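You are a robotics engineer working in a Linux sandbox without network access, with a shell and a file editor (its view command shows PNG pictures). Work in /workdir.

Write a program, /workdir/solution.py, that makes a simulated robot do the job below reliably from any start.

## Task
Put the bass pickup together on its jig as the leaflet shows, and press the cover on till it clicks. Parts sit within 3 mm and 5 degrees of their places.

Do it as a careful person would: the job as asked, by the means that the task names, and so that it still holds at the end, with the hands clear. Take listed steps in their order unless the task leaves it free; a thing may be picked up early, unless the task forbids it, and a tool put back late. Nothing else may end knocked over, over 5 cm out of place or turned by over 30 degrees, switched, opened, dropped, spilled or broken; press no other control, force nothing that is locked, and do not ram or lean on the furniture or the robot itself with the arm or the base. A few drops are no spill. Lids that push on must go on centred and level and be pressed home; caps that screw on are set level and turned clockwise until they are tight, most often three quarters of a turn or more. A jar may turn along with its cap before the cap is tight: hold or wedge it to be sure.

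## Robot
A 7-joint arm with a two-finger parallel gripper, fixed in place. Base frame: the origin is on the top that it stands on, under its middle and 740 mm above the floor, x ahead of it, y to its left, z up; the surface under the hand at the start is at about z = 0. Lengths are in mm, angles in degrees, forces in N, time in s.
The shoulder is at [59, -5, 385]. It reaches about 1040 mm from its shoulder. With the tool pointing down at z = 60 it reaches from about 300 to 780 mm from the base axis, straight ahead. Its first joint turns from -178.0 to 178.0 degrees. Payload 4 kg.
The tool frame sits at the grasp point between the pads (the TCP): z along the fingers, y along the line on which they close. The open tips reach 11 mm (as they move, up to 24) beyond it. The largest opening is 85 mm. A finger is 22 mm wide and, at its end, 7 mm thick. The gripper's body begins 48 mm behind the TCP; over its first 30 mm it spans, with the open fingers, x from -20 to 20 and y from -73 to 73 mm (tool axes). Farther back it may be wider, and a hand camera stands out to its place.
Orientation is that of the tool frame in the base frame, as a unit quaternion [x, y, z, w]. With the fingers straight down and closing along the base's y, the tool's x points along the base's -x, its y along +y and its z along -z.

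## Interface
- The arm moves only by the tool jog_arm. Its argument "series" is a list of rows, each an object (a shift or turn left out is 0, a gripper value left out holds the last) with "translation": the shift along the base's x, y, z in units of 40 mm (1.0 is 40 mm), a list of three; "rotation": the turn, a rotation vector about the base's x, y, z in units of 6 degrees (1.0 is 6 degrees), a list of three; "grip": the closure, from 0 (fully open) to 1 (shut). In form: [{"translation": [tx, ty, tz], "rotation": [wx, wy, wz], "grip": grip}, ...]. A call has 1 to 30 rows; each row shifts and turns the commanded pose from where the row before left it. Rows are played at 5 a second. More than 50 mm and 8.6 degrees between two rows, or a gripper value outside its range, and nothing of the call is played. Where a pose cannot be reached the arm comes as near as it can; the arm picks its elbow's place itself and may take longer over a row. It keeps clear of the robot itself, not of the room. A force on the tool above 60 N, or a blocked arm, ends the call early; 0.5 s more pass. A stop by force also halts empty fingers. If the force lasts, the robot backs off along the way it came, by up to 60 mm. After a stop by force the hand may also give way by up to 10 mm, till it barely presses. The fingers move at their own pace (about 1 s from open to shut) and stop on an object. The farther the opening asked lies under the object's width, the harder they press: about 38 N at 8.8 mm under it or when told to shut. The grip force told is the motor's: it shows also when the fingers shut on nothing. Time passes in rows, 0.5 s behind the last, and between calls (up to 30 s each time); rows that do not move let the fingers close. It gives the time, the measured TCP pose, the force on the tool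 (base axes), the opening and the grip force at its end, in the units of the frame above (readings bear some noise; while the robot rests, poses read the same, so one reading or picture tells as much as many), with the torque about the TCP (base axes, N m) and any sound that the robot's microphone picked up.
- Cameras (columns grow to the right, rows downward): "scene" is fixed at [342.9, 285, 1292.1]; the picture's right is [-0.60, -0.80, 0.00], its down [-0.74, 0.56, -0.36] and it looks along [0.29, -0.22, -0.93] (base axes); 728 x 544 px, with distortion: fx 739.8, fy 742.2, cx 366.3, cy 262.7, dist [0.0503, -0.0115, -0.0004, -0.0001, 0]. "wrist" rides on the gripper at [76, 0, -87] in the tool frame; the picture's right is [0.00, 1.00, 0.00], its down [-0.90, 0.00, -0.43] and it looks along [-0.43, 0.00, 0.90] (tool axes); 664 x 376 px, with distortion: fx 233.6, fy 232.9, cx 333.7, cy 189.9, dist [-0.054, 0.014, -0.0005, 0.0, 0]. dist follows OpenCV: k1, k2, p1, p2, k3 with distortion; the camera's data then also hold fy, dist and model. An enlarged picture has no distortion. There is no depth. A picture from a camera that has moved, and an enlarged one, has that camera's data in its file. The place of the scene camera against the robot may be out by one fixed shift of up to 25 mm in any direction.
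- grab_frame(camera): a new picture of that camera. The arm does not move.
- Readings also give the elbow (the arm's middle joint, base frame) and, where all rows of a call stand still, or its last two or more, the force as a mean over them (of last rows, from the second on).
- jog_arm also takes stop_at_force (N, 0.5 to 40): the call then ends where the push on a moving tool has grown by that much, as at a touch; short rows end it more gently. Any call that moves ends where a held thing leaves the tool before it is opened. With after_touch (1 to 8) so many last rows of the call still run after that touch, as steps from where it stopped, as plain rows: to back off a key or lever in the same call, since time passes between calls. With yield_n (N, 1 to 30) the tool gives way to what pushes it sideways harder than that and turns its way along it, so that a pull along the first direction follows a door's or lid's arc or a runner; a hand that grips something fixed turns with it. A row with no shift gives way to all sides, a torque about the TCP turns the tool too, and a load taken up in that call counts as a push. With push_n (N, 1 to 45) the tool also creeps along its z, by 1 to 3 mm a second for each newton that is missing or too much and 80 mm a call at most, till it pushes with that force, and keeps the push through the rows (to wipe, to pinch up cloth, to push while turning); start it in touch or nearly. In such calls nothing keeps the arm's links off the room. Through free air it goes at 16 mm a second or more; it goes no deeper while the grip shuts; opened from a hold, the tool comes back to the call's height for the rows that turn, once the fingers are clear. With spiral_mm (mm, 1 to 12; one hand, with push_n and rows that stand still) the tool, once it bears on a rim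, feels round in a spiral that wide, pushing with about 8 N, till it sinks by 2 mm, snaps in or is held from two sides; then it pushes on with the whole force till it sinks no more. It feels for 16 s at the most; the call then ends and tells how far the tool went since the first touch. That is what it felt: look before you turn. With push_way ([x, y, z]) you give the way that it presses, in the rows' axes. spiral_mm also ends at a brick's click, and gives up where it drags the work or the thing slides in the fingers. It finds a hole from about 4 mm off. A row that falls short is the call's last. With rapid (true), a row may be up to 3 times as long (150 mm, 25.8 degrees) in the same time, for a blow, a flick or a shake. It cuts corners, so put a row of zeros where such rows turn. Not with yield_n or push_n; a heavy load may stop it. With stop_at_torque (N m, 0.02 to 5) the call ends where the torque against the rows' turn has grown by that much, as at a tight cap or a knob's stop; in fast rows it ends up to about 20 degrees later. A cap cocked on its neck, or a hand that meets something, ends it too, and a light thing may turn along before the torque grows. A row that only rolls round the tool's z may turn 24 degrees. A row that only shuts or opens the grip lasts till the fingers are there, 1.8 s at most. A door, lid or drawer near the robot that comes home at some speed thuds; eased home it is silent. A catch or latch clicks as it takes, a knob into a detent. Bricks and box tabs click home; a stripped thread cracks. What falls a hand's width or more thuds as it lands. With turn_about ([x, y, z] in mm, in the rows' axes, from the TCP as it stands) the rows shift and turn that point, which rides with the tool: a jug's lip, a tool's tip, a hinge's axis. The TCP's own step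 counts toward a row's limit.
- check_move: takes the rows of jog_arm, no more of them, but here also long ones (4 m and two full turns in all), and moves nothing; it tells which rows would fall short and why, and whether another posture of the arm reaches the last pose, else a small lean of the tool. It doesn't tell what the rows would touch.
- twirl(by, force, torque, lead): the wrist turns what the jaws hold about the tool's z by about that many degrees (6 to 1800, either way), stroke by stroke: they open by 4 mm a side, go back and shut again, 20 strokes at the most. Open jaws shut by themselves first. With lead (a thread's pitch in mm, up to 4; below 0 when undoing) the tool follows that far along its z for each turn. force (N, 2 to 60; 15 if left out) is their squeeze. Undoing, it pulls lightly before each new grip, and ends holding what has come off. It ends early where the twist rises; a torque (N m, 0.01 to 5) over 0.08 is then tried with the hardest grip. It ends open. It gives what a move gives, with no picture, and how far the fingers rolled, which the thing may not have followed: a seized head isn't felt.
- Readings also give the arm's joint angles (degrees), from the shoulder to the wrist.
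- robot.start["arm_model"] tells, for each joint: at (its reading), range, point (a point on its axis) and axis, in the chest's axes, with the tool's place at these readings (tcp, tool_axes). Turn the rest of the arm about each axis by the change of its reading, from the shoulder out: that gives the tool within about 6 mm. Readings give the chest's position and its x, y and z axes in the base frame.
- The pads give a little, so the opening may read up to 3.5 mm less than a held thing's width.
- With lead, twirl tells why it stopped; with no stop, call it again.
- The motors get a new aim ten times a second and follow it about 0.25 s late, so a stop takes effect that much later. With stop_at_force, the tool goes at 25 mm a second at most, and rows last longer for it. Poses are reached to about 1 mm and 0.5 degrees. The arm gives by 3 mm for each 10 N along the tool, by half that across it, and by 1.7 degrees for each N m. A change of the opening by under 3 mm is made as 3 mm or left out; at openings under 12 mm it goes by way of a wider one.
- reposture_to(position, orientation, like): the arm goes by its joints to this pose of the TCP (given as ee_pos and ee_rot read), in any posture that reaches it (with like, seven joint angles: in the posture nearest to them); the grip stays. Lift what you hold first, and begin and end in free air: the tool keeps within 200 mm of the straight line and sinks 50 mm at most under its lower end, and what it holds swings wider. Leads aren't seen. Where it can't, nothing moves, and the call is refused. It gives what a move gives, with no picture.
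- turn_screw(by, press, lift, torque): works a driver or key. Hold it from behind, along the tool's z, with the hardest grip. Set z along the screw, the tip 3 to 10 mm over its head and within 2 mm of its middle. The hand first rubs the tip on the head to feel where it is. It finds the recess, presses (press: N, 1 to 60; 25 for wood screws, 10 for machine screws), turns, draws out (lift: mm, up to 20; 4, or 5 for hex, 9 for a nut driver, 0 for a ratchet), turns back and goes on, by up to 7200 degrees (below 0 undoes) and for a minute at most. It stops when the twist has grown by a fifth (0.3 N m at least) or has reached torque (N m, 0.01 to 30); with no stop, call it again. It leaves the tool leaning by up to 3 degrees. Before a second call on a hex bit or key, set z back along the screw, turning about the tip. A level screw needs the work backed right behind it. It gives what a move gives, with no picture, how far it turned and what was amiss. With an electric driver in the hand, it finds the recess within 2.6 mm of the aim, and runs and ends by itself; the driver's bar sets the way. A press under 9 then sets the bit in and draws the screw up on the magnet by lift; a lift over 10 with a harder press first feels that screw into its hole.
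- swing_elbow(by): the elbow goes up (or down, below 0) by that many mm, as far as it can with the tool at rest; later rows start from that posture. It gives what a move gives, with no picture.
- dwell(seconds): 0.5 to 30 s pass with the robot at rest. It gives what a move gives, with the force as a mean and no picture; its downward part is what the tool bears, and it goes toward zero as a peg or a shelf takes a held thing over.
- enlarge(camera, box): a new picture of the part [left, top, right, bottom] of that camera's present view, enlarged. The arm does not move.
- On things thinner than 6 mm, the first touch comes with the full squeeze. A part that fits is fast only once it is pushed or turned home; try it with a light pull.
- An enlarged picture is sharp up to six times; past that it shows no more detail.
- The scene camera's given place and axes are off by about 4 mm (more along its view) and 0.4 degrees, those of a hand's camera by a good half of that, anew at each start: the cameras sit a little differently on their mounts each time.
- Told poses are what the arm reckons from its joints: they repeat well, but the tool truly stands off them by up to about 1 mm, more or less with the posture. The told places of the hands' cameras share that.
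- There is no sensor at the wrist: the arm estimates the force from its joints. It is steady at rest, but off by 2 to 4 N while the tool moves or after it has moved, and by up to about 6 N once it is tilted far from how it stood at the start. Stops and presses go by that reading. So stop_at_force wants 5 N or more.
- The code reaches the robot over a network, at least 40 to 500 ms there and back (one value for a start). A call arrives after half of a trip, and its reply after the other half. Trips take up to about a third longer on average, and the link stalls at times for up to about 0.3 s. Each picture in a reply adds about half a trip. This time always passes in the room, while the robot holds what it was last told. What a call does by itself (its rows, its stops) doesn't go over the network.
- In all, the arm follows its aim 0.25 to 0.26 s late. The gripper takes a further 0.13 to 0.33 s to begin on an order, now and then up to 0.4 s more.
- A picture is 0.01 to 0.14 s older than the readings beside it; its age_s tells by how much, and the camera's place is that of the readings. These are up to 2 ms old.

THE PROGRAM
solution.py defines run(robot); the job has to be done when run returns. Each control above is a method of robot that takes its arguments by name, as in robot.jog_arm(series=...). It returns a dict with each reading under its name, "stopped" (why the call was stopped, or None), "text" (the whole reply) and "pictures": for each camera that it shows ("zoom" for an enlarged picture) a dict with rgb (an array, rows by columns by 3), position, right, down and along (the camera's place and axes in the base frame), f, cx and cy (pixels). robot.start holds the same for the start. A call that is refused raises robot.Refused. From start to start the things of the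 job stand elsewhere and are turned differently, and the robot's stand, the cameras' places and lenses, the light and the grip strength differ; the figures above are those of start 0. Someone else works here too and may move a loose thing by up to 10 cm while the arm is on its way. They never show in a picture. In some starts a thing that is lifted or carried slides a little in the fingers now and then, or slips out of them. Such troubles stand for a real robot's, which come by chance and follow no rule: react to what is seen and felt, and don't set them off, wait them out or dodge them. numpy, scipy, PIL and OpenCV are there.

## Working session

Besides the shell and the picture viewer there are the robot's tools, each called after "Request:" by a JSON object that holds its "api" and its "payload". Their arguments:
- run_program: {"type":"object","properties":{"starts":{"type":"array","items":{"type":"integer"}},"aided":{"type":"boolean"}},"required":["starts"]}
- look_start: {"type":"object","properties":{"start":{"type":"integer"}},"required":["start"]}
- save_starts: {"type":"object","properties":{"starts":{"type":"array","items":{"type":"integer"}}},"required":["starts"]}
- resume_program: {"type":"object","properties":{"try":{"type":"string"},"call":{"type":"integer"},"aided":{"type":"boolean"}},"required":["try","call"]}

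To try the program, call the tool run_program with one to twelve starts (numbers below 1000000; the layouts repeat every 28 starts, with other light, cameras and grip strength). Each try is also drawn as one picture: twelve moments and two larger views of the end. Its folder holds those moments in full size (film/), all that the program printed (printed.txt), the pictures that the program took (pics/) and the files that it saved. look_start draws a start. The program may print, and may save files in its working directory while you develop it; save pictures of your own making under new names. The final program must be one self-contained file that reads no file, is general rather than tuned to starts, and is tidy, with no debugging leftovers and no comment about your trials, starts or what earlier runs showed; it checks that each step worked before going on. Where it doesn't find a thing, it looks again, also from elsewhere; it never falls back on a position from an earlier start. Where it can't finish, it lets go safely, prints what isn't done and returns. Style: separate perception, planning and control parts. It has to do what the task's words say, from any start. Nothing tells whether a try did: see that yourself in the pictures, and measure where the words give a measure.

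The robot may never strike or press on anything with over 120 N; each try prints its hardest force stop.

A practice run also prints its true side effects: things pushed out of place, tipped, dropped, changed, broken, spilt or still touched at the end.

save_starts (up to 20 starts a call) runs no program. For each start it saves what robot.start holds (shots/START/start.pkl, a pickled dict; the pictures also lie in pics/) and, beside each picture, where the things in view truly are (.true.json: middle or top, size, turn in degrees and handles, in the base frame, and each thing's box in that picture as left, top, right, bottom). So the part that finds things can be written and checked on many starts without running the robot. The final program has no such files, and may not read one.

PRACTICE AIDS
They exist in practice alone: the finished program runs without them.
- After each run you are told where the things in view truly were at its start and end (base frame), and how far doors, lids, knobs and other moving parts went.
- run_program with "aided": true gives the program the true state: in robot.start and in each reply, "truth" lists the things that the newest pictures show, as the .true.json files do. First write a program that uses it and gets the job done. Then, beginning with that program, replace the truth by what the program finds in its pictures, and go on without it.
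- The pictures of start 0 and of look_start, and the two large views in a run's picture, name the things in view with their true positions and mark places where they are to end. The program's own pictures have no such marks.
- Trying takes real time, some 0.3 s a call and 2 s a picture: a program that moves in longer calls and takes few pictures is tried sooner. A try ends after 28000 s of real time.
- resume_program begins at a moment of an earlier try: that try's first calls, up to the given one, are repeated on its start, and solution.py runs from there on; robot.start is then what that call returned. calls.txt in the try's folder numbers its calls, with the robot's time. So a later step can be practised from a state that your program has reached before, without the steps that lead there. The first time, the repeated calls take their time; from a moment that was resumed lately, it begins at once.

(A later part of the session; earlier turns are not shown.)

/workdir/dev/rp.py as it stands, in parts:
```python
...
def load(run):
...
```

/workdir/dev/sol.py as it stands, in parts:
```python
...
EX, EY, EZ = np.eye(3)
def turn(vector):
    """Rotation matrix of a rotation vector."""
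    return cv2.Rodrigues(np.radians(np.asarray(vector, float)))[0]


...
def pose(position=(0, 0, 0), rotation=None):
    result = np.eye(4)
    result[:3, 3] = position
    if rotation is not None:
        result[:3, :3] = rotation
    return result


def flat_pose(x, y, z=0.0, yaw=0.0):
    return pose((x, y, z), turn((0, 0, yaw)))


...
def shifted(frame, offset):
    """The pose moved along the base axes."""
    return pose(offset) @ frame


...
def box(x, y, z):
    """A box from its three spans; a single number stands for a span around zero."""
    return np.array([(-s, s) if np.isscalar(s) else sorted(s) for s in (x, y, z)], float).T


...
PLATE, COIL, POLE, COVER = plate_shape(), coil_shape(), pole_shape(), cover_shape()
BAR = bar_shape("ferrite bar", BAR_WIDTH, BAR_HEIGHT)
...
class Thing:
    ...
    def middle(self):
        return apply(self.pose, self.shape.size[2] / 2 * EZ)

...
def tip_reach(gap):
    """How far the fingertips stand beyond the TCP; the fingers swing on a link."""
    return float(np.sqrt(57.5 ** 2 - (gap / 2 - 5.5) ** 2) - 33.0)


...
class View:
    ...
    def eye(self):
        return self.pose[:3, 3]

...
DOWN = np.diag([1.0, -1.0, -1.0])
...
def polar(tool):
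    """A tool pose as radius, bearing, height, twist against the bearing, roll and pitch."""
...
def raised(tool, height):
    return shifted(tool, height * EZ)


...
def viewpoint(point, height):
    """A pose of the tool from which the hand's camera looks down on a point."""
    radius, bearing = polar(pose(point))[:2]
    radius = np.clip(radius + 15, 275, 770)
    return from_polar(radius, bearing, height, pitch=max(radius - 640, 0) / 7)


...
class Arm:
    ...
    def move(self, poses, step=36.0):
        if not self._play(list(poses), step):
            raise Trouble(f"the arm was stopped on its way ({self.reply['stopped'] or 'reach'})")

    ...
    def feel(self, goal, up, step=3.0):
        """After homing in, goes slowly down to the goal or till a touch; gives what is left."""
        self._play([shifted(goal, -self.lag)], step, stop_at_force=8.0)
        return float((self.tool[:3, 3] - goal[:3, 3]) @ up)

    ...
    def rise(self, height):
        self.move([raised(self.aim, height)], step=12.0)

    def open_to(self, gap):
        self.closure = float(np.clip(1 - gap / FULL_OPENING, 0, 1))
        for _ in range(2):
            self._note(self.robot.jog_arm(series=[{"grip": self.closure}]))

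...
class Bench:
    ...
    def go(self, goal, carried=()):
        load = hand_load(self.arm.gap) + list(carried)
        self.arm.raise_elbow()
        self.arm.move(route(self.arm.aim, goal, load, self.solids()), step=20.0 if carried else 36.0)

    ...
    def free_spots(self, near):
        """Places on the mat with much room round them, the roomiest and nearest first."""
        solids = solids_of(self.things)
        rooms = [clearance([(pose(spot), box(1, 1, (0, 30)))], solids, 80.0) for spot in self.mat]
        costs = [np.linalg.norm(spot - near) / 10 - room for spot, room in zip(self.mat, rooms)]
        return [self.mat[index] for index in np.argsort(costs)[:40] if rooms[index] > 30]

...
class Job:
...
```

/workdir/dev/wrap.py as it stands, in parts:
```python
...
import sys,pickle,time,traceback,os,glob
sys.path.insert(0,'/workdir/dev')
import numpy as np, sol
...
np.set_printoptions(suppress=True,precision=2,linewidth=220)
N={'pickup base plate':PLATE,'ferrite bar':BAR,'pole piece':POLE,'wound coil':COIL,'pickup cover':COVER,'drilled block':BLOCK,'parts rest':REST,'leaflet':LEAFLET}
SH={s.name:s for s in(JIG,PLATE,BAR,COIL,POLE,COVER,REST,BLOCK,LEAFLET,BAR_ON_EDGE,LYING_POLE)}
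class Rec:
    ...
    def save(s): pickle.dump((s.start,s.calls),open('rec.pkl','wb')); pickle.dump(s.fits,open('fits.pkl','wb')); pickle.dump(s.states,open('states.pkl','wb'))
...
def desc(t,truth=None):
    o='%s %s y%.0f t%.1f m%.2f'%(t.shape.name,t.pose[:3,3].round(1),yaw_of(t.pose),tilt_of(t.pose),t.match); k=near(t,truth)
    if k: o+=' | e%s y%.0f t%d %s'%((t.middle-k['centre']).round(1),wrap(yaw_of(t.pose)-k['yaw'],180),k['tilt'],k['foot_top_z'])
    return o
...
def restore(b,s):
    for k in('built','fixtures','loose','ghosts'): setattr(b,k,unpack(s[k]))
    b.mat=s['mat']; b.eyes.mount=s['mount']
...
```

View /workdir/v/a.png

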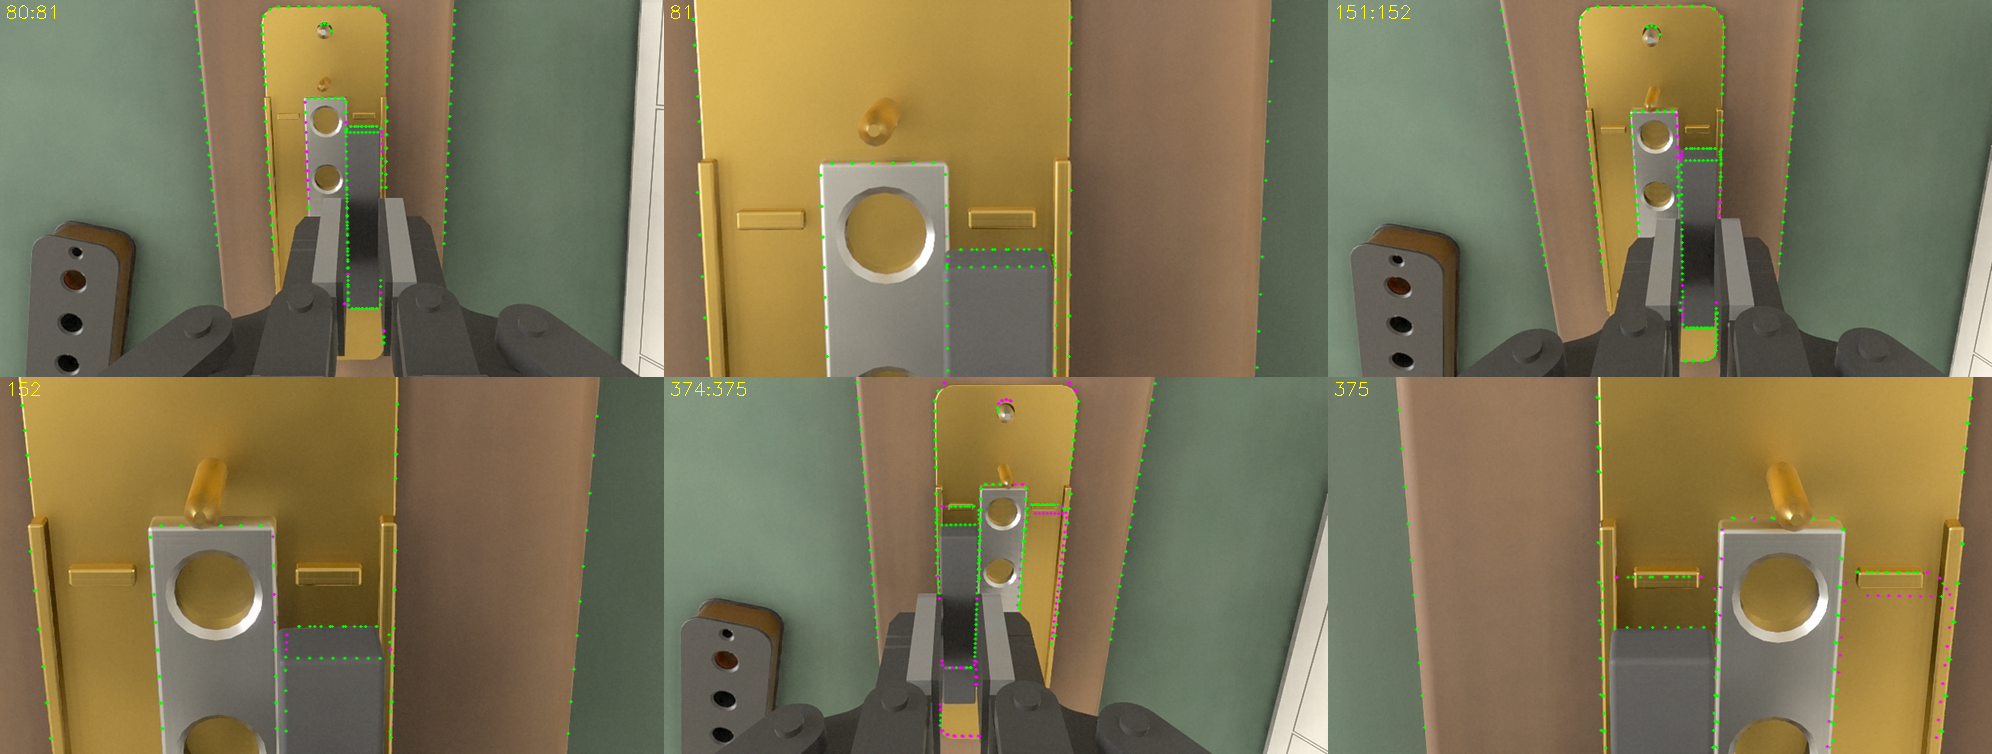

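```bash
cd /workdir && grep -v -E "shut|EVENT jog_arm stopped in row .: the force on the tool changed" runs/018_start0/log.txt | cut -c1-165 | head -64
```

```text
  5   12 calibrate match 0.99 [ 1.14 -0.34 -0.61] r[-0.3 -0.3  0.3]
 24   53 survey mat 79 jig(644,-88,0 t0 m0.97) leaf(658,-235,0 t62 m0.90) part(806,54,0 t0 m0.79) dril(463,75,0 t0 m0.87) base(705,115,4 t10 m0.86) coil(568,40,0 t0 
 30   61 ===== base plate on the jig
 31   61 choose base plate grip 0 end 0 cost 0.9 open 17 polar [652.  10.  31.  42. -11.  -0.]
 37   69 look_again base plate [705.4 114.6   4. ] y52 t11.8 m0.94 | e[ 0.9 -1.  -5. ] y-0 t12 [0.0, 25.0] mv 0.9
 43   77 feel 0.0 off [0.3 0.1] F [-1.3, -0.6, 1.6]
 47   82 EVENT jog_arm stopped in row 6: the held thing left the tool; th | [696.3, 73.6, 73.4] 
 47   82 PRINT base plate on the jig: the part slipped out of the fingers
 61   98 search [699.  70.  50.] -> base plate [707.8  79.4   5.5] y43 t4.5 m0.96 | e[-0.4  0.4 -5.5] y-0 t5 [0.0, 28.0]
 62   98 choose base plate grip 0 end 0 cost 0.1 open 17 polar [651.   7.  32.  36.  -3.   4.]
 68  107 look_again GONE base plate [707.8  79.4   5.5] y43 t4.5 m0.96 | e[46.6 36.4 -0.5] y-1 t0 [0.0, 17.0]
 93  164 survey mat 76 jig(644,-88,0 t0 m0.96) leaf(658,-235,0 t62 m0.90) part(806,54,0 t0 m0.79) dril(463,75,0 t0 m0.87) base(659,43,0 t0 m0.95) coil(568,40,0 t0 m0
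 93  164 search [708.  79.   8.] -> base plate [659.8  43.6  -0.1] y44 t0.0 m0.95 | e[-1.2  0.6 -6.1] y-0 t0 [0.0, 17.0]
 94  164 choose base plate grip 0 end 0 cost 1.6 open 17 polar [601.   4.  27.  40.   0.   0.]
100  172 look_again base plate [660.1  42.5   0.1] y44 t0.0 m0.98 | e[-0.9 -0.5 -5.9] y-0 t0 [0.0, 17.0] mv 1.2
109  183 feel 0.3 off [ 0.1 -0. ] F [-1.6, -1.5, 1.2]
115  190 look_at_hold m0.89 d[0.  0.1 0. ] r[ 0.   0.5 -0.1] | exy [-0.9  0.1] foot 35.4 vs [36.0, 54.0] t0
119  195 feel 1.3 off [0.6 0. ] F [-2.3, -2.1, 2.5]
130  209 inspect m0.87 [ 0.69  0.3  -0.05] r[0.3 0.1 0. ]
130  209 check True pla[20, 37]
130  209 ===== ferrite bar 1
131  209 choose ferrite bar grip 0 end 0 cost 1.5 open 22 polar [758.   8.  43. -13.   2.  11.]
137  218 look_again ferrite bar [807.5 107.3  13.8] y-1 t0.0 m0.92 | e[-0.5  0.3 -0.2] y0 t0 [14.0, 22.0] mv 1.3
138  218 choose ferrite bar grip 0 end 0 cost 1.8 open 22 polar [745.   8.  43.  -9.   0.   5.]
142  223 look_again ferrite bar [807.3 107.5  13.6] y-1 t0.0 m0.93 | e[-0.7  0.5 -0.4] y0 t0 [14.0, 22.0] mv 0.4
148  230 feel -0.6 off [-0.5 -0. ] F [-1.6, -2.9, 0.5]
149  232 EVENT jog_arm stopped in row 1: the held thing left the tool; th | [797.2, 108.0, 46.4] 
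152  235 PRINT ferrite bar 1: the fingers did not close well on the ferrite bar
166  250 search [807. 108.  18.] -> ferrite bar [806.5  68.6  12.1] y2 t4.0 m0.87 | e[-1.3  1.7 -1.9] y3 t0 [14.0, 22.0]; ferrite bar [809.2 115.5  14.1] y-2 t0.0 m0
169  250 choose ferrite bar grip 0 end 0 cost 2.5 open 22 polar [746.   9.  44. -11.   0.  10.]
175  259 look_again ferrite bar [809.6 115.5  13.9] y-2 t0.0 m0.88 | e[-0.4 -0.5 -0.1] y0 t0 [14.0, 22.0] mv 0.5
181  267 feel -0.5 off [-0.4 -0.2] F [-0.7, -2.0, 2.8]
184  270 EVENT jog_arm stopped in row 4: the held thing left the tool; th | [797.0, 115.6, 75.5] 
184  270 PRINT ferrite bar 1: the part slipped out of the fingers
185  272 EVENT jog_arm None | [797.1, 115.6, 75.5] heard: thud
229  377 survey mat 86 jig(644,-89,0 t0 m0.96) base(644,-89,20 t0 m0.00) leaf(658,-235,0 t62 m0.90) part(806,54,0 t0 m0.79) dril(463,75,0 t0 m0.87) coil(568,40,0 t0 
229  377 search [809. 115.  49.] -> ferrite bar [806.2  69.6  11. ] y4 t9.3 m0.96 | e[-1.2  2.3 -3.1] y5 t0 [14.0, 22.0]
232  377 choose ferrite bar grip 0 end 0 cost 4.5 open 22 polar [755.   5.  41.  -2.   6.   8.]
238  401 look_again ferrite bar [806.9  67.3  13.5] y-1 t0.0 m0.95 | e[-1.1  0.3 -0.5] y0 t0 [14.0, 22.0] mv 3.5
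241  401 choose ferrite bar grip 0 end 0 cost 2.3 open 22 polar [754.   5.  44.  -6.   0.  10.]
247  409 look_again ferrite bar [806.8  67.2  14. ] y-1 t0.0 m0.92 | e[-1.2  0.2 -0. ] y0 t0 [14.0, 22.0] mv 0.4
253  416 feel -0.3 off [-0.3  0. ] F [-0.6, -2.0, 2.3]
257  422 EVENT jog_arm stopped in row 4: the held thing left the tool; th | [799.3, 51.5, 84.8] 
257  422 PRINT ferrite bar 1: the part slipped out of the fingers
271  436 search [796.  52.  59.] -> ferrite bar [808.   48.5   9.2] y1 t19.2 m0.69 | e[-0.7  0.2  0. ] y1 t90 [8.0, 18.0]
274  436 choose ferrite bar grip 0 end -180 cost 1.2 open 22 polar [699.  -7.  62. -75.  -1.  12.]
278  467 look_again GONE ferrite bar [ 754.9 -100.1   35.9] y98 t12.6 m0.79 | e[ -54.1 -146.2   26.8] y-82 t90 [8.0, 18.0]
287  479 search [755. -99.  40.] -> ferrite bar [ 735.9 -106.3    1.4] y93 t10.6 m0.60 | e[ -72.8 -152.7   -7.7] y-87 t90 [8.0, 18.0]
290  479 choose ferrite bar grip 0 end 0 cost 4.9 open 22 polar [745.   3.  39.  -5.  19.  10.]
296  498 look_again ferrite bar on its edge [808.3  47.2   7.7] y0 t0.0 m0.91 | e[-0.7  0.2 -0.3] y0 t90 [8.0, 18.0] mv 2.0
299  498 choose ferrite bar on its edge grip 1 end None cost 5.6 open 22 polar [741.   4.  36.  -4.  -0.  20.]
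305  507 look_again ferrite bar on its edge [808.4  47.1   7.8] y-0 t0.8 m0.93 | e[-0.5  0.1 -0.2] y-0 t90 [8.0, 18.0] mv 0.2
311  515 feel -0.2 off [-0.4 -0.2] F [-0.3, -1.7, 2.7]
319  527 feel 1.7 off [-0.1  0.5] F [-2.8, -1.4, 4.8]
319  527 park [621.  11.  29.  -0.  -0.  20.]
333  542 search [678. 123.   5.] -> ferrite bar on its edge [677.6 123.6   0.6] y11 t0.0 m0.92 | e[-1.4  0.6  0.6] y0 t90 [0.0, 10.0]
336  542 choose ferrite bar on its edge grip 0 end None cost 2.4 open 70 polar [630.  12.  24.  89.   0. -10.]
342  560 look_again ferrite bar on its edge [678.5 122.9   0. ] y11 t0.0 m0.93 | e[-0.5 -0.1  0. ] y0 t90 [0.0, 10.0] mv 1.3
348  568 feel 0.1 off [ 0.  -0.6] F [-1.4, -1.9, 1.8]
357  585 feel 1.5 off [0.4 0.8] F [-1.5, -2.6, 6.0]
357  585 park [631.  13.  21. -92.   0.  54.]
373  606 search [678. 124.   7.] -> ferrite bar [677.3 124.6   0.4] y11 t3.5 m0.86 | e[-0.7 -0.2  0.4] y0 t180 [0.0, 8.0]
376  606 choose ferrite bar grip 0 end 0 cost 1.5 open 22 polar [638.  12.  29.  -0.  -4.  -0.]
382  621 look_again ferrite bar [677.5 124.7  -0.1] y11 t0.0 m0.87 | e[-0.5 -0.3 -0.1] y0 t180 [0.0, 8.0] mv 0.5
```

```bash
cd /workdir && grep -v -E "shut|EVENT jog_arm stopped in row .: the force on the tool changed" runs/018_start5/log.txt | cut -c1-165 | head -56
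```

```text
  5   12 calibrate match 1.00 [ 1.52  1.43 -0.27] r[-0.1 -0.1 -0.2]
 23   54 survey mat 52 jig(253,-450,0 t0 m0.75) leaf(209,-522,0 t62 m0.78) part(483,-496,0 t0 m0.78) dril(242,-205,0 t0 m0.63) base(401,-421,0 t0 m0.87) coil(326,-33
 29   63 ===== base plate on the jig
 30   63 choose base plate grip 0 end 0 cost 2.0 open 17 polar [542. -51.  27. -76.   0.  -0.]
 36   73 look_again base plate [ 400.2 -420.2    0.5] y53 t0.0 m0.98 | e[ 0.2 -1.2 -5.5] y-1 t0 [0.0, 17.0] mv 1.9
 45   84 feel 0.1 off [ 0.2 -0.4] F [0.3, -1.3, 1.3]
 51   93 look_at_hold m0.84 d[-0.   0.1 -0.1] r[-0.   0.6  0.1] | exy [0.3 1.4] foot 36.2 vs [36.0, 53.0] t0
 55   99 feel 1.5 off [ 0.1 -0.2] F [-0.9, -1.2, 4.3]
 66  113 inspect m0.89 [-0.38 -0.48  0.5 ] r[-0.5  0.6  0.1]
 66  113 check False pla[20, 37]
 67  113 choose base plate grip 0 end 0 cost 1.3 open 17 polar [489. -67.  48.  22.   0.   1.]
 73  121 look_again base plate [ 251.9 -449.9   20.5] y135 t0.0 m0.84 | e[-0.1 -0.9 -5.5] y-0 t0 [20.0, 37.0] mv 0.5
 79  129 feel -0.8 off [-0.1 -0.2] F [1.7, 0.1, 1.3]
 85  135 look_at_hold m0.89 d[-0.5  0.2 -0. ] r[0.  0.7 0.1] | exy [-0.1  1.1] foot 36.5 vs [36.0, 53.0] t0
 89  140 feel 1.8 off [ 0.2 -0.1] F [-0.1, 1.2, 3.9]
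100  155 inspect m0.81 [-0.03 -0.42  0.16] r[0.5 0.5 0.3]
100  155 check True pla[20, 37]
100  155 ===== ferrite bar 1
101  155 choose ferrite bar grip 0 end 0 cost 0.4 open 22 polar [652. -48.  43.   5.   0.   0.]
107  164 look_again ferrite bar [ 490.7 -486.5   14.3] y135 t0.6 m0.92 | e[-0.3 -0.4  0.3] y-1 t0 [14.0, 22.0] mv 2.1
113  172 feel -0.3 off [0.  0.1] F [0.6, -1.6, 0.7]
119  181 look_at_hold m0.84 d[-0.2 -0.1 -0.1] r[ 0.  -0.1  0.2] | exy [0.4 0.8] foot 35.6 vs [35.0, 44.0] t1
123  187 feel 1.3 off [0.2 0. ] F [-0.1, -1.6, 3.1]
134  201 inspect m0.90 [-0.45 -0.66  1.04] r[0.6 0.8 0.5]
134  201 check False pla[20, 37] bar[22, 30]
135  201 choose ferrite bar grip 0 end 0 cost 0.4 open 22 polar [650. -45.  43.   0.  -0.  -0.]
141  210 look_again ferrite bar [ 518.4 -457.5   14.1] y135 t0.0 m0.84 | e[-0.6 -0.5  0.1] y-1 t0 [14.0, 22.0] mv 2.7
147  218 feel 0.6 off [-0.5  0.3] F [0.5, -1.1, 0.5]
153  228 look_at_hold m0.95 d[ 3.8 -0.1 -3.9] r[-0.  -0.5  0.3] | exy [3.7 0.7] foot 39.0 vs [36.0, 44.0] t1
163  239 feel 5.4 off [-0.5 -1.7] F [-1.2, -0.4, 5.0]
167  242 look_at_hold m0.87 d[-4.1 -0.1 -0.5] r[-0.   0.2  0.4] | exy [0.2 0.7] foot 32.2 vs [32.0, 40.0] t0
174  251 feel 4.9 off [ 0.1 -0.7] F [-1.6, 1.8, 12.5]
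178  254 look_at_hold m0.90 d[-0.  -0.1 -0. ] r[ 0.  -0.   0.1] | exy [0.7 0.6] foot 31.1 vs [30.0, 40.0] t1
185  262 feel 5.2 off [-0.1  0.1] F [0.2, -1.8, 2.2]
191  273 feel 1.7 off [-0.3 -0.6] F [-2.1, -1.5, 5.6]
191  273 park [420. -39.  25.   0.  -0.   0.]
205  289 search [ 388. -263.    5.] -> ferrite bar [ 388.6 -262.4    0.3] y141 t0.0 m0.71 | e[ 1.6 -0.4  0.3] y0 t0 [0.0, 8.0]
206  289 choose ferrite bar grip 0 end 0 cost 0.2 open 22 polar [421. -39.  29.  -0.  -0.  -0.]
212  307 look_again ferrite bar [ 387.8 -262.5   -0. ] y141 t0.0 m0.87 | e[ 0.8 -0.5 -0. ] y0 t0 [0.0, 8.0] mv 0.8
218  315 feel -0.4 off [ 0.2 -0.6] F [-0.7, -2.4, 0.0]
224  324 look_at_hold m0.94 d[-3.7 -0.2 -2. ] r[  0.1 -22.8  -0.3] | exy [-3.4  0.6] foot 25.2 vs [34.0, 42.0] t0
234  336 feel 3.5 off [-1.4  2.3] F [-1.2, -2.0, -0.2]
238  339 look_at_hold m0.98 d[ 3.5  0.  -0.5] r[-0.3  0.7  0.7] | exy [0.3 0.4] foot 35.4 vs [35.0, 45.0] t2
248  351 feel 1.4 off [ 0.  -0.6] F [1.1, -3.5, 0.9]
259  365 inspect m0.36 [-0.85  1.07  0.35] r[-0.1 -0.3  0.6]
259  365 check False pla[20, 37] bar[22, 32] bar[30, 40]
298  443 survey mat 55 jig(251,-449,0 t0 m0.75) base(250,-449,20 t0 m0.00) leaf(209,-522,0 t62 m0.78) part(483,-496,0 t0 m0.78) dril(242,-205,0 t0 m0.63) coil(326,-3
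298  443 search [ 258. -442.   32.] -> ferrite bar [ 254.6 -437.1   20.6] y135 t31.9 m0.68 | e[-0.9 -1.2 -3. ] y0 t2 [22.0, 32.0]
299  443 choose ferrite bar grip 0 end 0 cost 7.1 open 22 polar [479. -67.  56.  15.  14.  -3.]
303  451 look_again ferrite bar [ 257.1 -440.    30.9] y135 t2.2 m0.90 | e[ 0.2 -1.1 -0.1] y-1 t2 [30.0, 40.0] mv 11.0
304  451 choose ferrite bar grip 0 end 0 cost 0.0 open 22 polar [483. -66.  59.  21.  -0.  -2.]
310  460 look_again ferrite bar [ 257.6 -439.7   31. ] y135 t6.3 m0.76 | e[ 0.4 -1.1 -0. ] y-1 t2 [30.0, 40.0] mv 0.6
322  474 feel -0.6 off [-0.5  0.3] F [-0.6, -2.0, 2.1]
328  480 look_at_hold m0.91 d[-4.1 -0.2 -0.9] r[  0.  -21.9  -0.2] | exy [-3.7  0.3] foot 24.7 vs [34.0, 43.0] t6
338  492 feel 4.6 off [0.9 0. ] F [-1.2, -1.9, 0.6]
342  496 look_at_hold m0.97 d[ 3.8  0.5 -1.4] r[ 0.1  0.1 -0. ] | exy [0.4 1.4] foot 36.4 vs [37.0, 45.0] t1
```

```bash
cd /workdir && cat > dev/calls.py <<'E'
import sys,pickle,glob,numpy as np
d=glob.glob(f'/workdir/runs/{sys.argv[1]}*')[0]; st,calls=pickle.load(open(d+'/rec.pkl','rb'))
for a in sys.argv[2:]:
    lo,_,hi=a.partition('-')
    for i in range(int(lo),int(hi or lo)+1):
        n,k,r=calls[i-1]
        if not isinstance(r,dict) or 'ee_pos' not in r or n in('enlarge','grab_frame','check_move'): print(i,n); continue
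        print(i,n,len(k.get('series',[])),'g%.2f'%k['series'][-1].get('grip',-1) if 'series' in k else '',r['clock'],r['ee_pos'],'gap',r['finger_gap'],r['finger_force'],'F',r['wrist_force'],(r['stopped'] or '')[:60])
E
python3 dev/calls.py 018_start0 43-47 147-150 180-185 253-257; grep -E "shut|left the tool|choose|feel" runs/018_start6/log.txt | cut -c1-130 | head -40; for r in runs/0{08,09,10,11,12,13,14,15}*; do echo $r $(grep -c "left the tool" $r/log.txt) $(grep -c "shut" $r/log.txt); done
```

```text
43 jog_arm 4 g0.80 77.0 [701.4, 118.2, 30.5] gap 16.7 0.1 F [-1.3, -0.6, 1.6] 
44 jog_arm 1 g1.00 78.5 [701.5, 118.2, 30.7] gap 12.9 37.3 F [-1.2, -0.4, 1.8] 
45 jog_arm 1 g1.00 79.3 [701.5, 118.2, 30.7] gap 12.9 37.5 F [-1.0, -0.4, 1.8] 
46 jog_arm 4 g1.00 80.7 [700.8, 118.3, 62.4] gap 12.9 38.0 F [-1.0, -1.9, 1.3] 
47 jog_arm 21 g1.00 82.4 [696.3, 73.6, 73.4] gap 0.0 30.1 F [-2.0, -2.8, 0.5] stopped in row 6: the held thing left the tool; the commande
147 jog_arm 2 g0.74 228.7 [797.6, 107.1, 52.5] gap 21.7 0.1 F [-0.2, -2.5, 1.0] 
148 jog_arm 5 g0.74 230.3 [796.7, 107.6, 42.4] gap 21.7 0.1 F [-1.6, -2.9, 0.5] 
149 jog_arm 1 g1.00 232.2 [797.2, 108.0, 46.4] gap 0.0 30.1 F [-2.0, -2.3, 2.3] stopped in row 1: the held thing left the tool; the commande
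150 jog_arm 1 g1.00 233.0 [797.5, 108.1, 46.4] gap 0.0 30.5 F [-1.6, -2.4, 2.0] 
180 jog_arm 2 g0.74 265.0 [797.1, 116.0, 53.5] gap 21.7 0.0 F [-1.2, -1.4, 1.2] 
181 jog_arm 5 g0.74 266.6 [797.0, 115.6, 43.6] gap 21.7 0.1 F [-0.7, -2.0, 2.8] 
182 jog_arm 1 g1.00 268.0 [797.1, 115.6, 43.8] gap 9.9 37.8 F [-0.8, -2.1, 2.9] 
183 jog_arm 1 g1.00 268.9 [797.1, 115.6, 43.8] gap 9.9 37.7 F [-0.7, -2.0, 3.0] 
184 jog_arm 4 g1.00 270.4 [797.0, 115.6, 75.5] gap 0.0 30.4 F [-0.1, -1.6, 1.7] stopped in row 4: the held thing left the tool; the commande
185 jog_arm 1 g0.81 271.6 [797.1, 115.6, 75.5] gap 16.0 0.0 F [-0.2, -1.4, 2.0] 
253 jog_arm 4 g0.74 416.4 [810.3, 67.2, 43.8] gap 21.7 0.2 F [-0.6, -2.0, 2.3] 
254 jog_arm 1 g1.00 417.9 [810.4, 67.3, 44.1] gap 9.9 37.8 F [-0.5, -1.9, 2.7] 
255 jog_arm 1 g1.00 418.7 [810.4, 67.3, 44.1] gap 9.9 38.1 F [-0.6, -1.8, 2.9] 
256 jog_arm 4 g1.00 420.1 [810.1, 66.9, 75.6] gap 9.9 37.6 F [-1.8, -1.8, 1.1] 
257 jog_arm 24 g1.00 421.5 [799.3, 51.5, 84.8] gap 0.0 30.3 F [0.4, -1.0, 0.8] stopped in row 4: the held thing left the tool; the commande
 30   57 choose base plate grip 0 end -180 cost 0.0 open 17 polar [667.   3.  32. -30.   5.   4.]
 42   73 feel -0.0 off [ 0.8 -0.6] F [-0.7, -0.3, 0.2]
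 44   75 shut gap 12.9 force 42.6
 46   79 EVENT jog_arm stopped in row 9: the held thing left the tool; th | [660.6, -71.6, 72.2] 
 67  102 choose base plate grip 0 end 0 cost 0.0 open 17 polar [617.  -1.  35.  11. -32.  -1.]
 79  120 feel -0.2 off [ 0.5 -0.2] F [-1.2, 0.0, 1.6]
 81  122 shut gap 12.9 force 43.2
 89  131 feel 2.1 off [ 0.3 -0.1] F [-3.1, -1.0, 3.3]
101  145 choose ferrite bar grip 0 end 0 cost 2.4 open 22 polar [769.   2.  44.  -3.  -0.  10.]
116  165 feel -0.3 off [-0.1  0.1] F [-1.7, -0.4, 2.2]
118  167 shut gap 9.9 force 42.8
120  170 EVENT jog_arm stopped in row 4: the held thing left the tool; th | [808.2, 13.0, 84.8] 
135  185 choose ferrite bar grip 0 end 0 cost 1.7 open 22 polar [770.   2.  45.  -2.   0.  10.]
150  205 feel 0.4 off [ 0.2 -0.2] F [0.1, -1.0, -1.3]
152  207 shut gap 9.9 force 42.9
163  222 feel 1.2 off [-0.  -0.1] F [1.0, 0.5, 4.0]
184  245 choose ferrite bar grip 0 end 0 cost 1.5 open 22 polar [596. -10.  51.  10.  14.   0.]
191  256 choose ferrite bar grip 0 end 0 cost 2.4 open 22 polar [772.   5.  44.  -6.   0.  10.]
201  270 feel -0.2 off [-0.7 -0.4] F [0.6, 0.7, 0.5]
203  273 shut gap 9.9 force 42.8
211  286 feel 8.8 off [ 0.4 -0.5] F [-0.5, 0.4, 1.4]
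219  295 feel 8.6 off [-0.1  0.1] F [-2.4, 0.2, 3.7]
227  303 feel 8.7 off [ 0.4 -0.6] F [-0.8, 0.7, 0.8]
233  315 feel 4.2 off [ 0.2 -0.8] F [-2.5, -0.5, 1.0]
248  330 choose ferrite bar grip 0 end -180 cost 0.2 open 22 polar [390. -33.  29.  -1.   0.   0.]
263  356 feel 0.1 off [-0.2  0.6] F [0.3, 0.1, -1.1]
265  359 shut gap 9.9 force 43.3
279  378 feel 5.8 off [ 0.4 -0.5] F [-0.7, 0.0, 3.4]
293  394 feel 4.3 off [ 0.7 -0.3] F [-0.4, -0.4, 1.8]
312  419 feel 4.9 off [ 0.  -0.3] F [-1.0, 0.8, 0.1]
327  434 choose ferrite bar grip 0 end -180 cost 0.0 open 22 polar [366. -33.  36.   0.   4.   1.]
339  458 feel 0.2 off [ 0.1 -0.3] F [-0.8, -0.7, 1.6]
341  460 shut gap 9.9 force 42.4
343  465 EVENT jog_arm stopped in row 15: the held thing left the tool; t | [526.3, -166.9, 83.8] 
358  480 choose ferrite bar grip 0 end -180 cost 0.1 open 22 polar [483. -22.  29.   5.  -0.   0.]
368  499 feel -0.2 off [-0.5 -0.3] F [0.5, 0.0, 1.6]
370  501 shut gap 9.9 force 42.5
384  518 feel 4.7 off [0.6 0.3] F [-2.0, 0.5, 2.3]
392  527 feel 0.7 off [ 0.2 -0. ] F [0.0, -0.3, 2.9]
444  626 choose ferrite bar grip 0 end -180 cost 1.4 open 22 polar [389. -32.  28.   0.   3.   2.]
runs/008_start5 3 4
runs/009_start5 0 0
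runs/010_start0 3 4
runs/010_start1 3 1
runs/010_start6 0 1
runs/011_start0
runs/012_start0
runs/013_start0
runs/014_start0
runs/015_start2 0 3
runs/015_start6 1 8grep: runs/011_start0/log.txt: No such file or directory
grep: runs/011_start0/log.txt: No such file or directory
grep: runs/012_start0/log.txt: No such file or directory
grep: runs/012_start0/log.txt: No such file or directory
grep: runs/013_start0/log.txt: No such file or directory
grep: runs/013_start0/log.txt: No such file or directory
grep: runs/014_start0/log.txt: No such file or directory
grep: runs/014_start0/log.txt: No such file or directory
```

View /workdir/runs/018_start0/film.png

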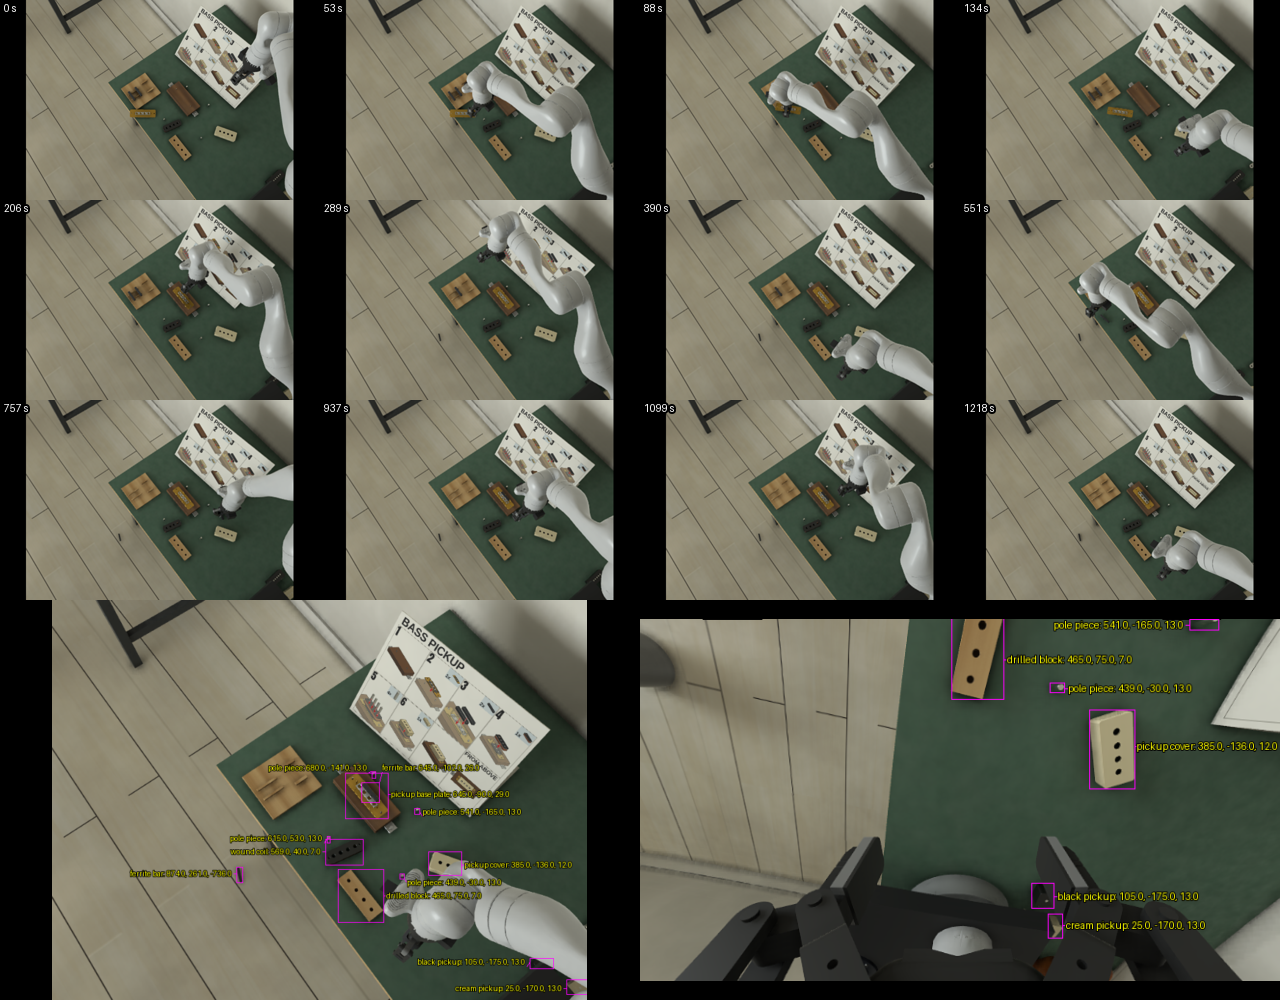

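```bash
cd /workdir && for r in 018_start6 018_start5; do echo $r; sed -n '/===== coil/,$p' runs/$r/log.txt | grep -E "=====|look_at_hold|check|shut|inspect|press" | cut -c1-125; done; for r in runs/008_start5 runs/010_start0 runs/010_start1 runs/015_start6; do echo $r; grep -E "shut|left the tool" $r/log.txt | cut -c1-140; done
```

```text
018_start6
852 1234 ===== coil on its posts
867 1255 shut gap 32.0 force 42.5
871 1260 look_at_hold m0.89 d[-0.2  0.1  0.1] r[-0.   0.   0.1] | exy [0.  0.3] foot 45.6 vs [45.0, 59.0] t0
886 1279 inspect m0.90 [ 0.34 -0.01 -0.  ] r[-0.9 -0.2 -0.3]
886 1279 check True pla[20, 37] bar[22, 30] bar[22, 30] coi[30, 44]
886 1279 ===== pole piece 1
904 1303 shut gap 8.2 force 42.4
908 1311 look_at_hold m0.96 d[-0.2  0.1  0. ] r[ 0.  -0.4 -0. ] | exy [0.4 0.1] foot 53.1 vs [52.0, 78.0] t1
926 1334 inspect m0.74 [-0.12  0.02  0.26] r[ 0. -0. -0.]
926 1334 check True pla[20, 37] bar[22, 30] bar[22, 30] pie[22, 48] coi[30, 44]
926 1334 ===== pole piece 2
941 1353 shut gap 8.2 force 42.9
945 1358 look_at_hold m0.82 d[-0.2  0.  -0. ] r[0.2 0.1 0. ] | exy [0.2 0.2] foot 52.0 vs [52.0, 78.0] t0
966 1385 inspect m0.75 [ 0.17 -0.21  0.33] r[ 0.  0. -0.]
966 1385 check True pla[20, 37] bar[22, 30] bar[22, 30] pie[22, 48] pie[22, 48] coi[30, 44]
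966 1385 ===== pole piece 3
981 1404 shut gap 8.2 force 43.3
985 1411 look_at_hold m0.78 d[-0.5 -0.  -0.1] r[0.3 0.1 0. ] | exy [-0.7  0.2] foot 52.1 vs [52.0, 78.0] t1
1003 1434 inspect m0.71 [-0.25 -0.02  0.33] r[ 0. -0. -0.]
1003 1434 check True pla[20, 37] bar[22, 30] bar[22, 30] pie[22, 48] pie[22, 48] pie[22, 48] coi[30, 44]
1003 1434 ===== pole piece 4
1018 1454 shut gap 8.2 force 42.4
1022 1463 look_at_hold m0.78 d[-0.3  0.1 -0. ] r[0.1 0.1 0. ] | exy [-0.3  0.6] foot 52.2 vs [52.0, 78.0] t2
1043 1489 inspect m0.80 [ 0.01 -0.13  0.27] r[ 0.  0. -0.]
1043 1489 check True pla[20, 37] bar[22, 30] bar[22, 30] pie[22, 48] pie[22, 48] pie[22, 48] pie[22, 48] coi[30, 44]
1043 1489 ===== cover pressed on
1058 1510 shut gap 42.8 force 42.0
1062 1517 look_at_hold m0.99 d[-0.1 -0.  -0.1] r[-0.1 -0.1  0. ] | exy [0.4 0.2] foot 55.5 vs [56.0, 81.0] t1
1067 1528 press True z 52.7 F [-14.0, 1.4, 31.1]
1078 1541 inspect m0.89 [-0.09 -0.33  0.42] r[-0.2  0.1 -0. ]
1078 1541 check True pla[20, 37] bar[22, 30] bar[22, 30] pie[22, 48] pie[22, 48] pie[22, 48] pie[22, 48] coi[30, 44] cov[22, 
018_start5
970 1578 ===== coil on its posts
992 1606 shut gap 31.9 force 39.5
996 1612 look_at_hold m0.94 d[-0.3  0.1  0.1] r[ 0.  -0.2 -0. ] | exy [0.  0.9] foot 44.8 vs [45.0, 59.0] t0
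1014 1635 inspect m0.90 [-0.14  0.4  -0.44] r[ 0.1 -0.1 -0.1]
1014 1635 check True pla[20, 37] bar[22, 30] bar[22, 30] coi[30, 44]
1014 1635 ===== pole piece 1
1030 1656 shut gap 8.1 force 39.9
1034 1663 look_at_hold m0.88 d[-0.3 -0.  -0.1] r[0.1 0.1 0. ] | exy [0.3 0.6] foot 52.8 vs [53.0, 79.0] t0
1049 1683 inspect m0.70 [0.09 0.15 0.43] r[-0. -0. -0.]
1049 1683 check True pla[20, 37] bar[22, 30] bar[22, 30] pie[22, 48] coi[30, 44]
1049 1683 ===== pole piece 2
1067 1705 shut gap 8.1 force 39.8
1071 1710 look_at_hold m0.85 d[-0.3  0.  -0.1] r[ 0. -0.  0.] | exy [0.6 0.5] foot 52.1 vs [52.0, 78.0] t1
1086 1730 inspect m0.65 [ 0.12 -0.19  0.47] r[ 0.  0. -0.]
1086 1730 check True pla[20, 37] bar[22, 30] bar[22, 30] pie[22, 48] pie[22, 48] coi[30, 44]
1086 1730 ===== pole piece 3
1101 1751 shut gap 8.1 force 39.5
1105 1758 look_at_hold m0.86 d[-0.   0.  -0.1] r[ 0.2  0.3 -0. ] | exy [0.7 0.7] foot 52.8 vs [53.0, 79.0] t1
1121 1781 inspect m0.68 [0.1  0.06 0.34] r[-0.  0. -0.]
1121 1781 check True pla[20, 37] bar[22, 30] bar[22, 30] pie[22, 48] pie[22, 48] pie[22, 48] coi[30, 44]
1121 1781 ===== pole piece 4
1136 1802 shut gap 8.1 force 40.0
1140 1809 look_at_hold m0.88 d[0.5 0.  0.1] r[ 0. -0. -0.] | exy [0.7 0.4] foot 51.4 vs [51.0, 77.0] t0
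1155 1829 inspect m0.68 [ 0.07 -0.14 -0.02] r[ 0.  0. -0.]
1155 1829 check True pla[20, 37] bar[22, 30] bar[22, 30] pie[22, 48] pie[22, 48] pie[22, 48] pie[22, 48] coi[30, 44]
1155 1829 ===== cover pressed on
1170 1850 shut gap 42.8 force 39.1
1174 1858 look_at_hold m0.95 d[-0.  -0.  -0.1] r[0.  0.2 0.2] | exy [1.  0.7] foot 57.3 vs [57.0, 81.0] t0
1179 1869 press True z 53.3 F [-3.8, 8.1, 29.8]
1190 1883 inspect m0.85 [ 0.13 -0.26  0.4 ] r[-0.4 -0.1  0.2]
1190 1883 check True pla[20, 37] bar[22, 30] bar[22, 30] pie[22, 48] pie[22, 48] pie[22, 48] pie[22, 48] coi[30, 44] cov[22, 
runs/008_start5
 35    74 shut gap 12.7 force 39.9
 56   105 shut gap 9.9 force 40.2
 77   134 shut gap 9.9 force 39.8
102   166 shut gap 31.9 force 39.8
104   170 EVENT jog_arm {} | stopped in row 12: the held thing left the tool; the commanded pose is now the measured one | clock: 169.9 ee_p
104   170 install TROUBLE the arm was stopped on its way (stopped in row 12: the held thing left the tool; the commanded pose is now the mea
sol.Trouble: the arm was stopped on its way (stopped in row 12: the held thing left the tool; the commanded pose is now the measured one)
runs/010_start0
 32    61 shut gap 12.9 force 38.1
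 53    88 shut gap 9.9 force 37.3
 82   123 shut gap 9.9 force 37.8
107   154 shut gap 31.9 force 37.8
109   156 EVENT jog_arm {} | stopped in row 1: the held thing left the tool; the commande | ee_pos: [569.4, 39.1, 53.7] ; finger_gap: 0.0
109   156 install TROUBLE the arm was stopped on its way (stopped in row 1: the held thing left the tool; the commanded pose is now the meas
sol.Trouble: the arm was stopped on its way (stopped in row 1: the held thing left the tool; the commanded pose is now the measured one)
runs/010_start1
 34    65 shut gap 13.2 force 41.9
 35    67 EVENT jog_arm {} | stopped in row 3: the held thing left the tool; the commande | ee_pos: [688.3, -179.5, 57.1] ; finger_gap: 0.0
 35    67 install TROUBLE the arm was stopped on its way (stopped in row 3: the held thing left the tool; the commanded pose is now the meas
sol.Trouble: the arm was stopped on its way (stopped in row 3: the held thing left the tool; the commanded pose is now the measured one)
runs/015_start6
 38    67 shut gap 12.9 force 42.9
 75   113 shut gap 9.9 force 42.9
 77   116 EVENT jog_arm {} | stopped in row 8: the held thing left the tool; the commande | ee_pos: [702.9, -65.7, 85.2] ; finger_gap: 0.0
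106   152 shut gap 8.2 force 42.6
153   210 shut gap 9.9 force 42.8
428   638 shut gap 9.9 force 42.6
552   804 shut gap 9.9 force 42.7
657   947 shut gap 9.9 force 42.9
770  1101 shut gap 9.9 force 43.0
```

```bash
cd /workdir && cat > dev/exp_grip.py <<'E'
import sys; sys.path.insert(0,'/workdir/dev')
from wrap import *
def main(robot,run,plan):
    rec=Rec(robot); j=Job(rec); a=j.arm; b=j.bench
    s=pickle.load(open(f'/workdir/runs/{run}/states.pkl','rb'))[30]; restore(b,s)
    names={BAR:'ferrite bar',COVER:'pickup cover',PLATE:'pickup base plate',COIL:'wound coil',POLE:'pole piece'}
    def find(shape,p):
        rec.grab_frame(camera='wrist'); c=[k for k in rec.truth if k['name']==names[shape]]
        return min(c,key=lambda k:np.linalg.norm(np.array(k['centre'])-p))
    def close(w,sq):
        a.open_to(0 if sq is None else w-sq)
    try:
      where={}
      for shape,tip,pitch,sq,n in plan:
        if shape not in where:
            t=min([t for t in b.loose if t.shape is shape],key=lambda t:t.middle[1]); b.loose.remove(t); where[shape]=t.middle; first=True
        else: first=False
        res=[]
        for i in range(n+first):
            deep=first and i==0
            if i==0 or lost:
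                a.open_to(85); b.go(viewpoint(where[shape],140)); k=find(shape,where[shape])
                foot,top=k['foot_top_z']; yaw=k['yaw']; c=np.array(k['centre'][:2],float)
                w={BAR:10 if top-foot<9.5 else 8,COVER:43,PLATE:12.6,COIL:32,POLE:8}[shape]
            lost=False
            pt=(12 if shape is BAR else 0) if deep else pitch; tp=(0.0 if shape is BAR else tip) if deep else tip+(2 if w==8 and shape is BAR and tip>2 else 0)
            def tool(c,foot,yaw): 
                o=[flat_pose(*c,foot,yaw+e)@pose((0,0,tp+11*np.sin(np.radians(pt))),DOWN@turn((0,pt,0)))@pose(-tip_reach(w)*EZ) for e in(0,180)]
                return min(o,key=lambda t:abs(polar(t)[3]))
            T=tool(c,foot,yaw); op=w+(4.8 if shape is PLATE else 10)
            try:
                a.open_to(op); b.go(raised(T,30)); a.move([raised(T,6)]); a.move([T],4); close(w,sq); g=(a.gap,a.reply['finger_force'])
                a.rise(32)
                spot=b.free_spots(np.array([500,-20,0]))[0] if deep else np.r_[c,0]
                U=tool(spot[:2],0,polar(pose(spot))[1])
                if not deep: a.move([shifted(raised(T,45),(30,-90,0)),raised(U,40)],20)
                else: b.go(raised(U,40),[(np.eye(4),box(60,20,(0,40)))])
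                k=find(shape,a.tool[:3,3]); sl=k['foot_top_z'][0]-(a.tool[2,3]-U[2,3])
                a.move([raised(U,6)]); a.feel(raised(U,-1),EZ) if hasattr(a,'lag') else 0
                a.open_to(op); a.rise(30); c,foot,yaw=spot[:2],0,polar(pose(spot))[1]; where[shape]=spot
                res.append('%s%.0f/t%d'%('D' if deep else '',sl,min(k['tilt'],abs(k['tilt']-180),abs(k['tilt']-90))))
            except Trouble as e:
                res.append('SLIP'); lost=True; where[shape]=a.tool[:3,3].copy(); a.open_to(op); a.rise(30)
        print(shape.name,tip,pitch,sq,g,' '.join(res))
        b.fixtures.append(Thing(shape,flat_pose(*where[shape][:2],0,yaw))) if plan.index((shape,tip,pitch,sq,n))+1<len(plan) and plan[plan.index((shape,tip,pitch,sq,n))+1][0] is not shape else 0
    except Exception: print(traceback.format_exc()[-600:])
    rec.save()
E
cat > solution.py <<'E'
import sys; sys.path.insert(0,'/workdir/dev')
import exp_grip, os
from sol import *
def run(robot):
    st=os.getcwd().split('_')[-1]
    exp_grip.main(robot,'018_'+st,[(BAR,0.8,0,None,8),(BAR,4.1,10,4.0,6),(BAR,4.1,10,None,6),(BAR,2.3,10,None,6),(BAR,4.1,0,None,6)])
E
```

```text
(no output)
```

Request:
{"api": "resume_program", "payload": {"try": "018_start0", "call": 30, "aided": true}}

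```text
start 0: the program ran to its end; ended at 770 s after 519 calls; force stops 0; side effects: pk leaflet is still touched; pk leaflet does not stay where it was left; picture: runs/019_start0/film.png
truly, at the start (base frame, mm): pickup base plate middle [704.0, 116.0, 12.0], turned 52.0 degrees; ferrite bar middle [808.0, 67.0, 18.0], turned 179.0 degrees; ferrite bar middle [808.0, 107.0, 18.0], turned 179.0 degrees; pole piece middle [439.0, -30.0, 13.0], turned 9.0 degrees; pole piece middle [615.0, 53.0, 13.0], turned -152.0 degrees; pole piece middle [541.0, -165.0, 13.0], turned 51.0 degrees; pole piece middle [680.0, -141.0, 13.0], turned 152.0 degrees; wound coil middle [569.0, 40.0, 7.0], turned 77.0 degrees; pickup cover middle [385.0, -136.0, 12.0], turned 32.0 degrees; leaflet middle [670.0, -332.0, 133.0], turned -174.0 degrees
truly, at the end (base frame, mm): pickup base plate middle [704.0, 116.0, 12.0], turned 52.0 degrees; ferrite bar middle [613.0, -428.0, 4.0], turned 179.0 degrees; ferrite bar middle [808.0, 107.0, 18.0], turned 179.0 degrees; pole piece middle [439.0, -30.0, 13.0], turned 9.0 degrees; pole piece middle [615.0, 53.0, 13.0], turned -152.0 degrees; pole piece middle [541.0, -165.0, 13.0], turned 51.0 degrees; pole piece middle [680.0, -141.0, 13.0], turned 152.0 degrees; wound coil middle [569.0, 40.0, 7.0], turned 77.0 degrees; pickup cover middle [380.0, -222.0, 12.0], turned 18.0 degrees; leaflet middle [796.0, -525.0, 146.0], turned -166.0 degrees
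ferrite bar 0.8 0 None (9.9, 37.5) D-2/t0 -0/t0 -0/t0 -0/t0 -1/t0 -1/t1 -1/t0 -1/t1 -1/t0
ferrite bar 4.1 10 4.0 (9.9, 14.7) -2/t0 -0/t2 SLIP -1/t0 SLIP -0/t0
ferrite bar 4.1 10 None (8.0, 37.8) -1/t1 -1/t1 -1/t1 -0/t1 SLIP -1/t1
ferrite bar 2.3 10 None (9.9, 38.0) -0/t1 -0/t1 SLIP 0/t0 -1/t1 -2/t1
ferrite bar 4.1 0 None (9.9, 37.7) SLIP SLIP SLIP -1/t3 SLIP SLIP
```

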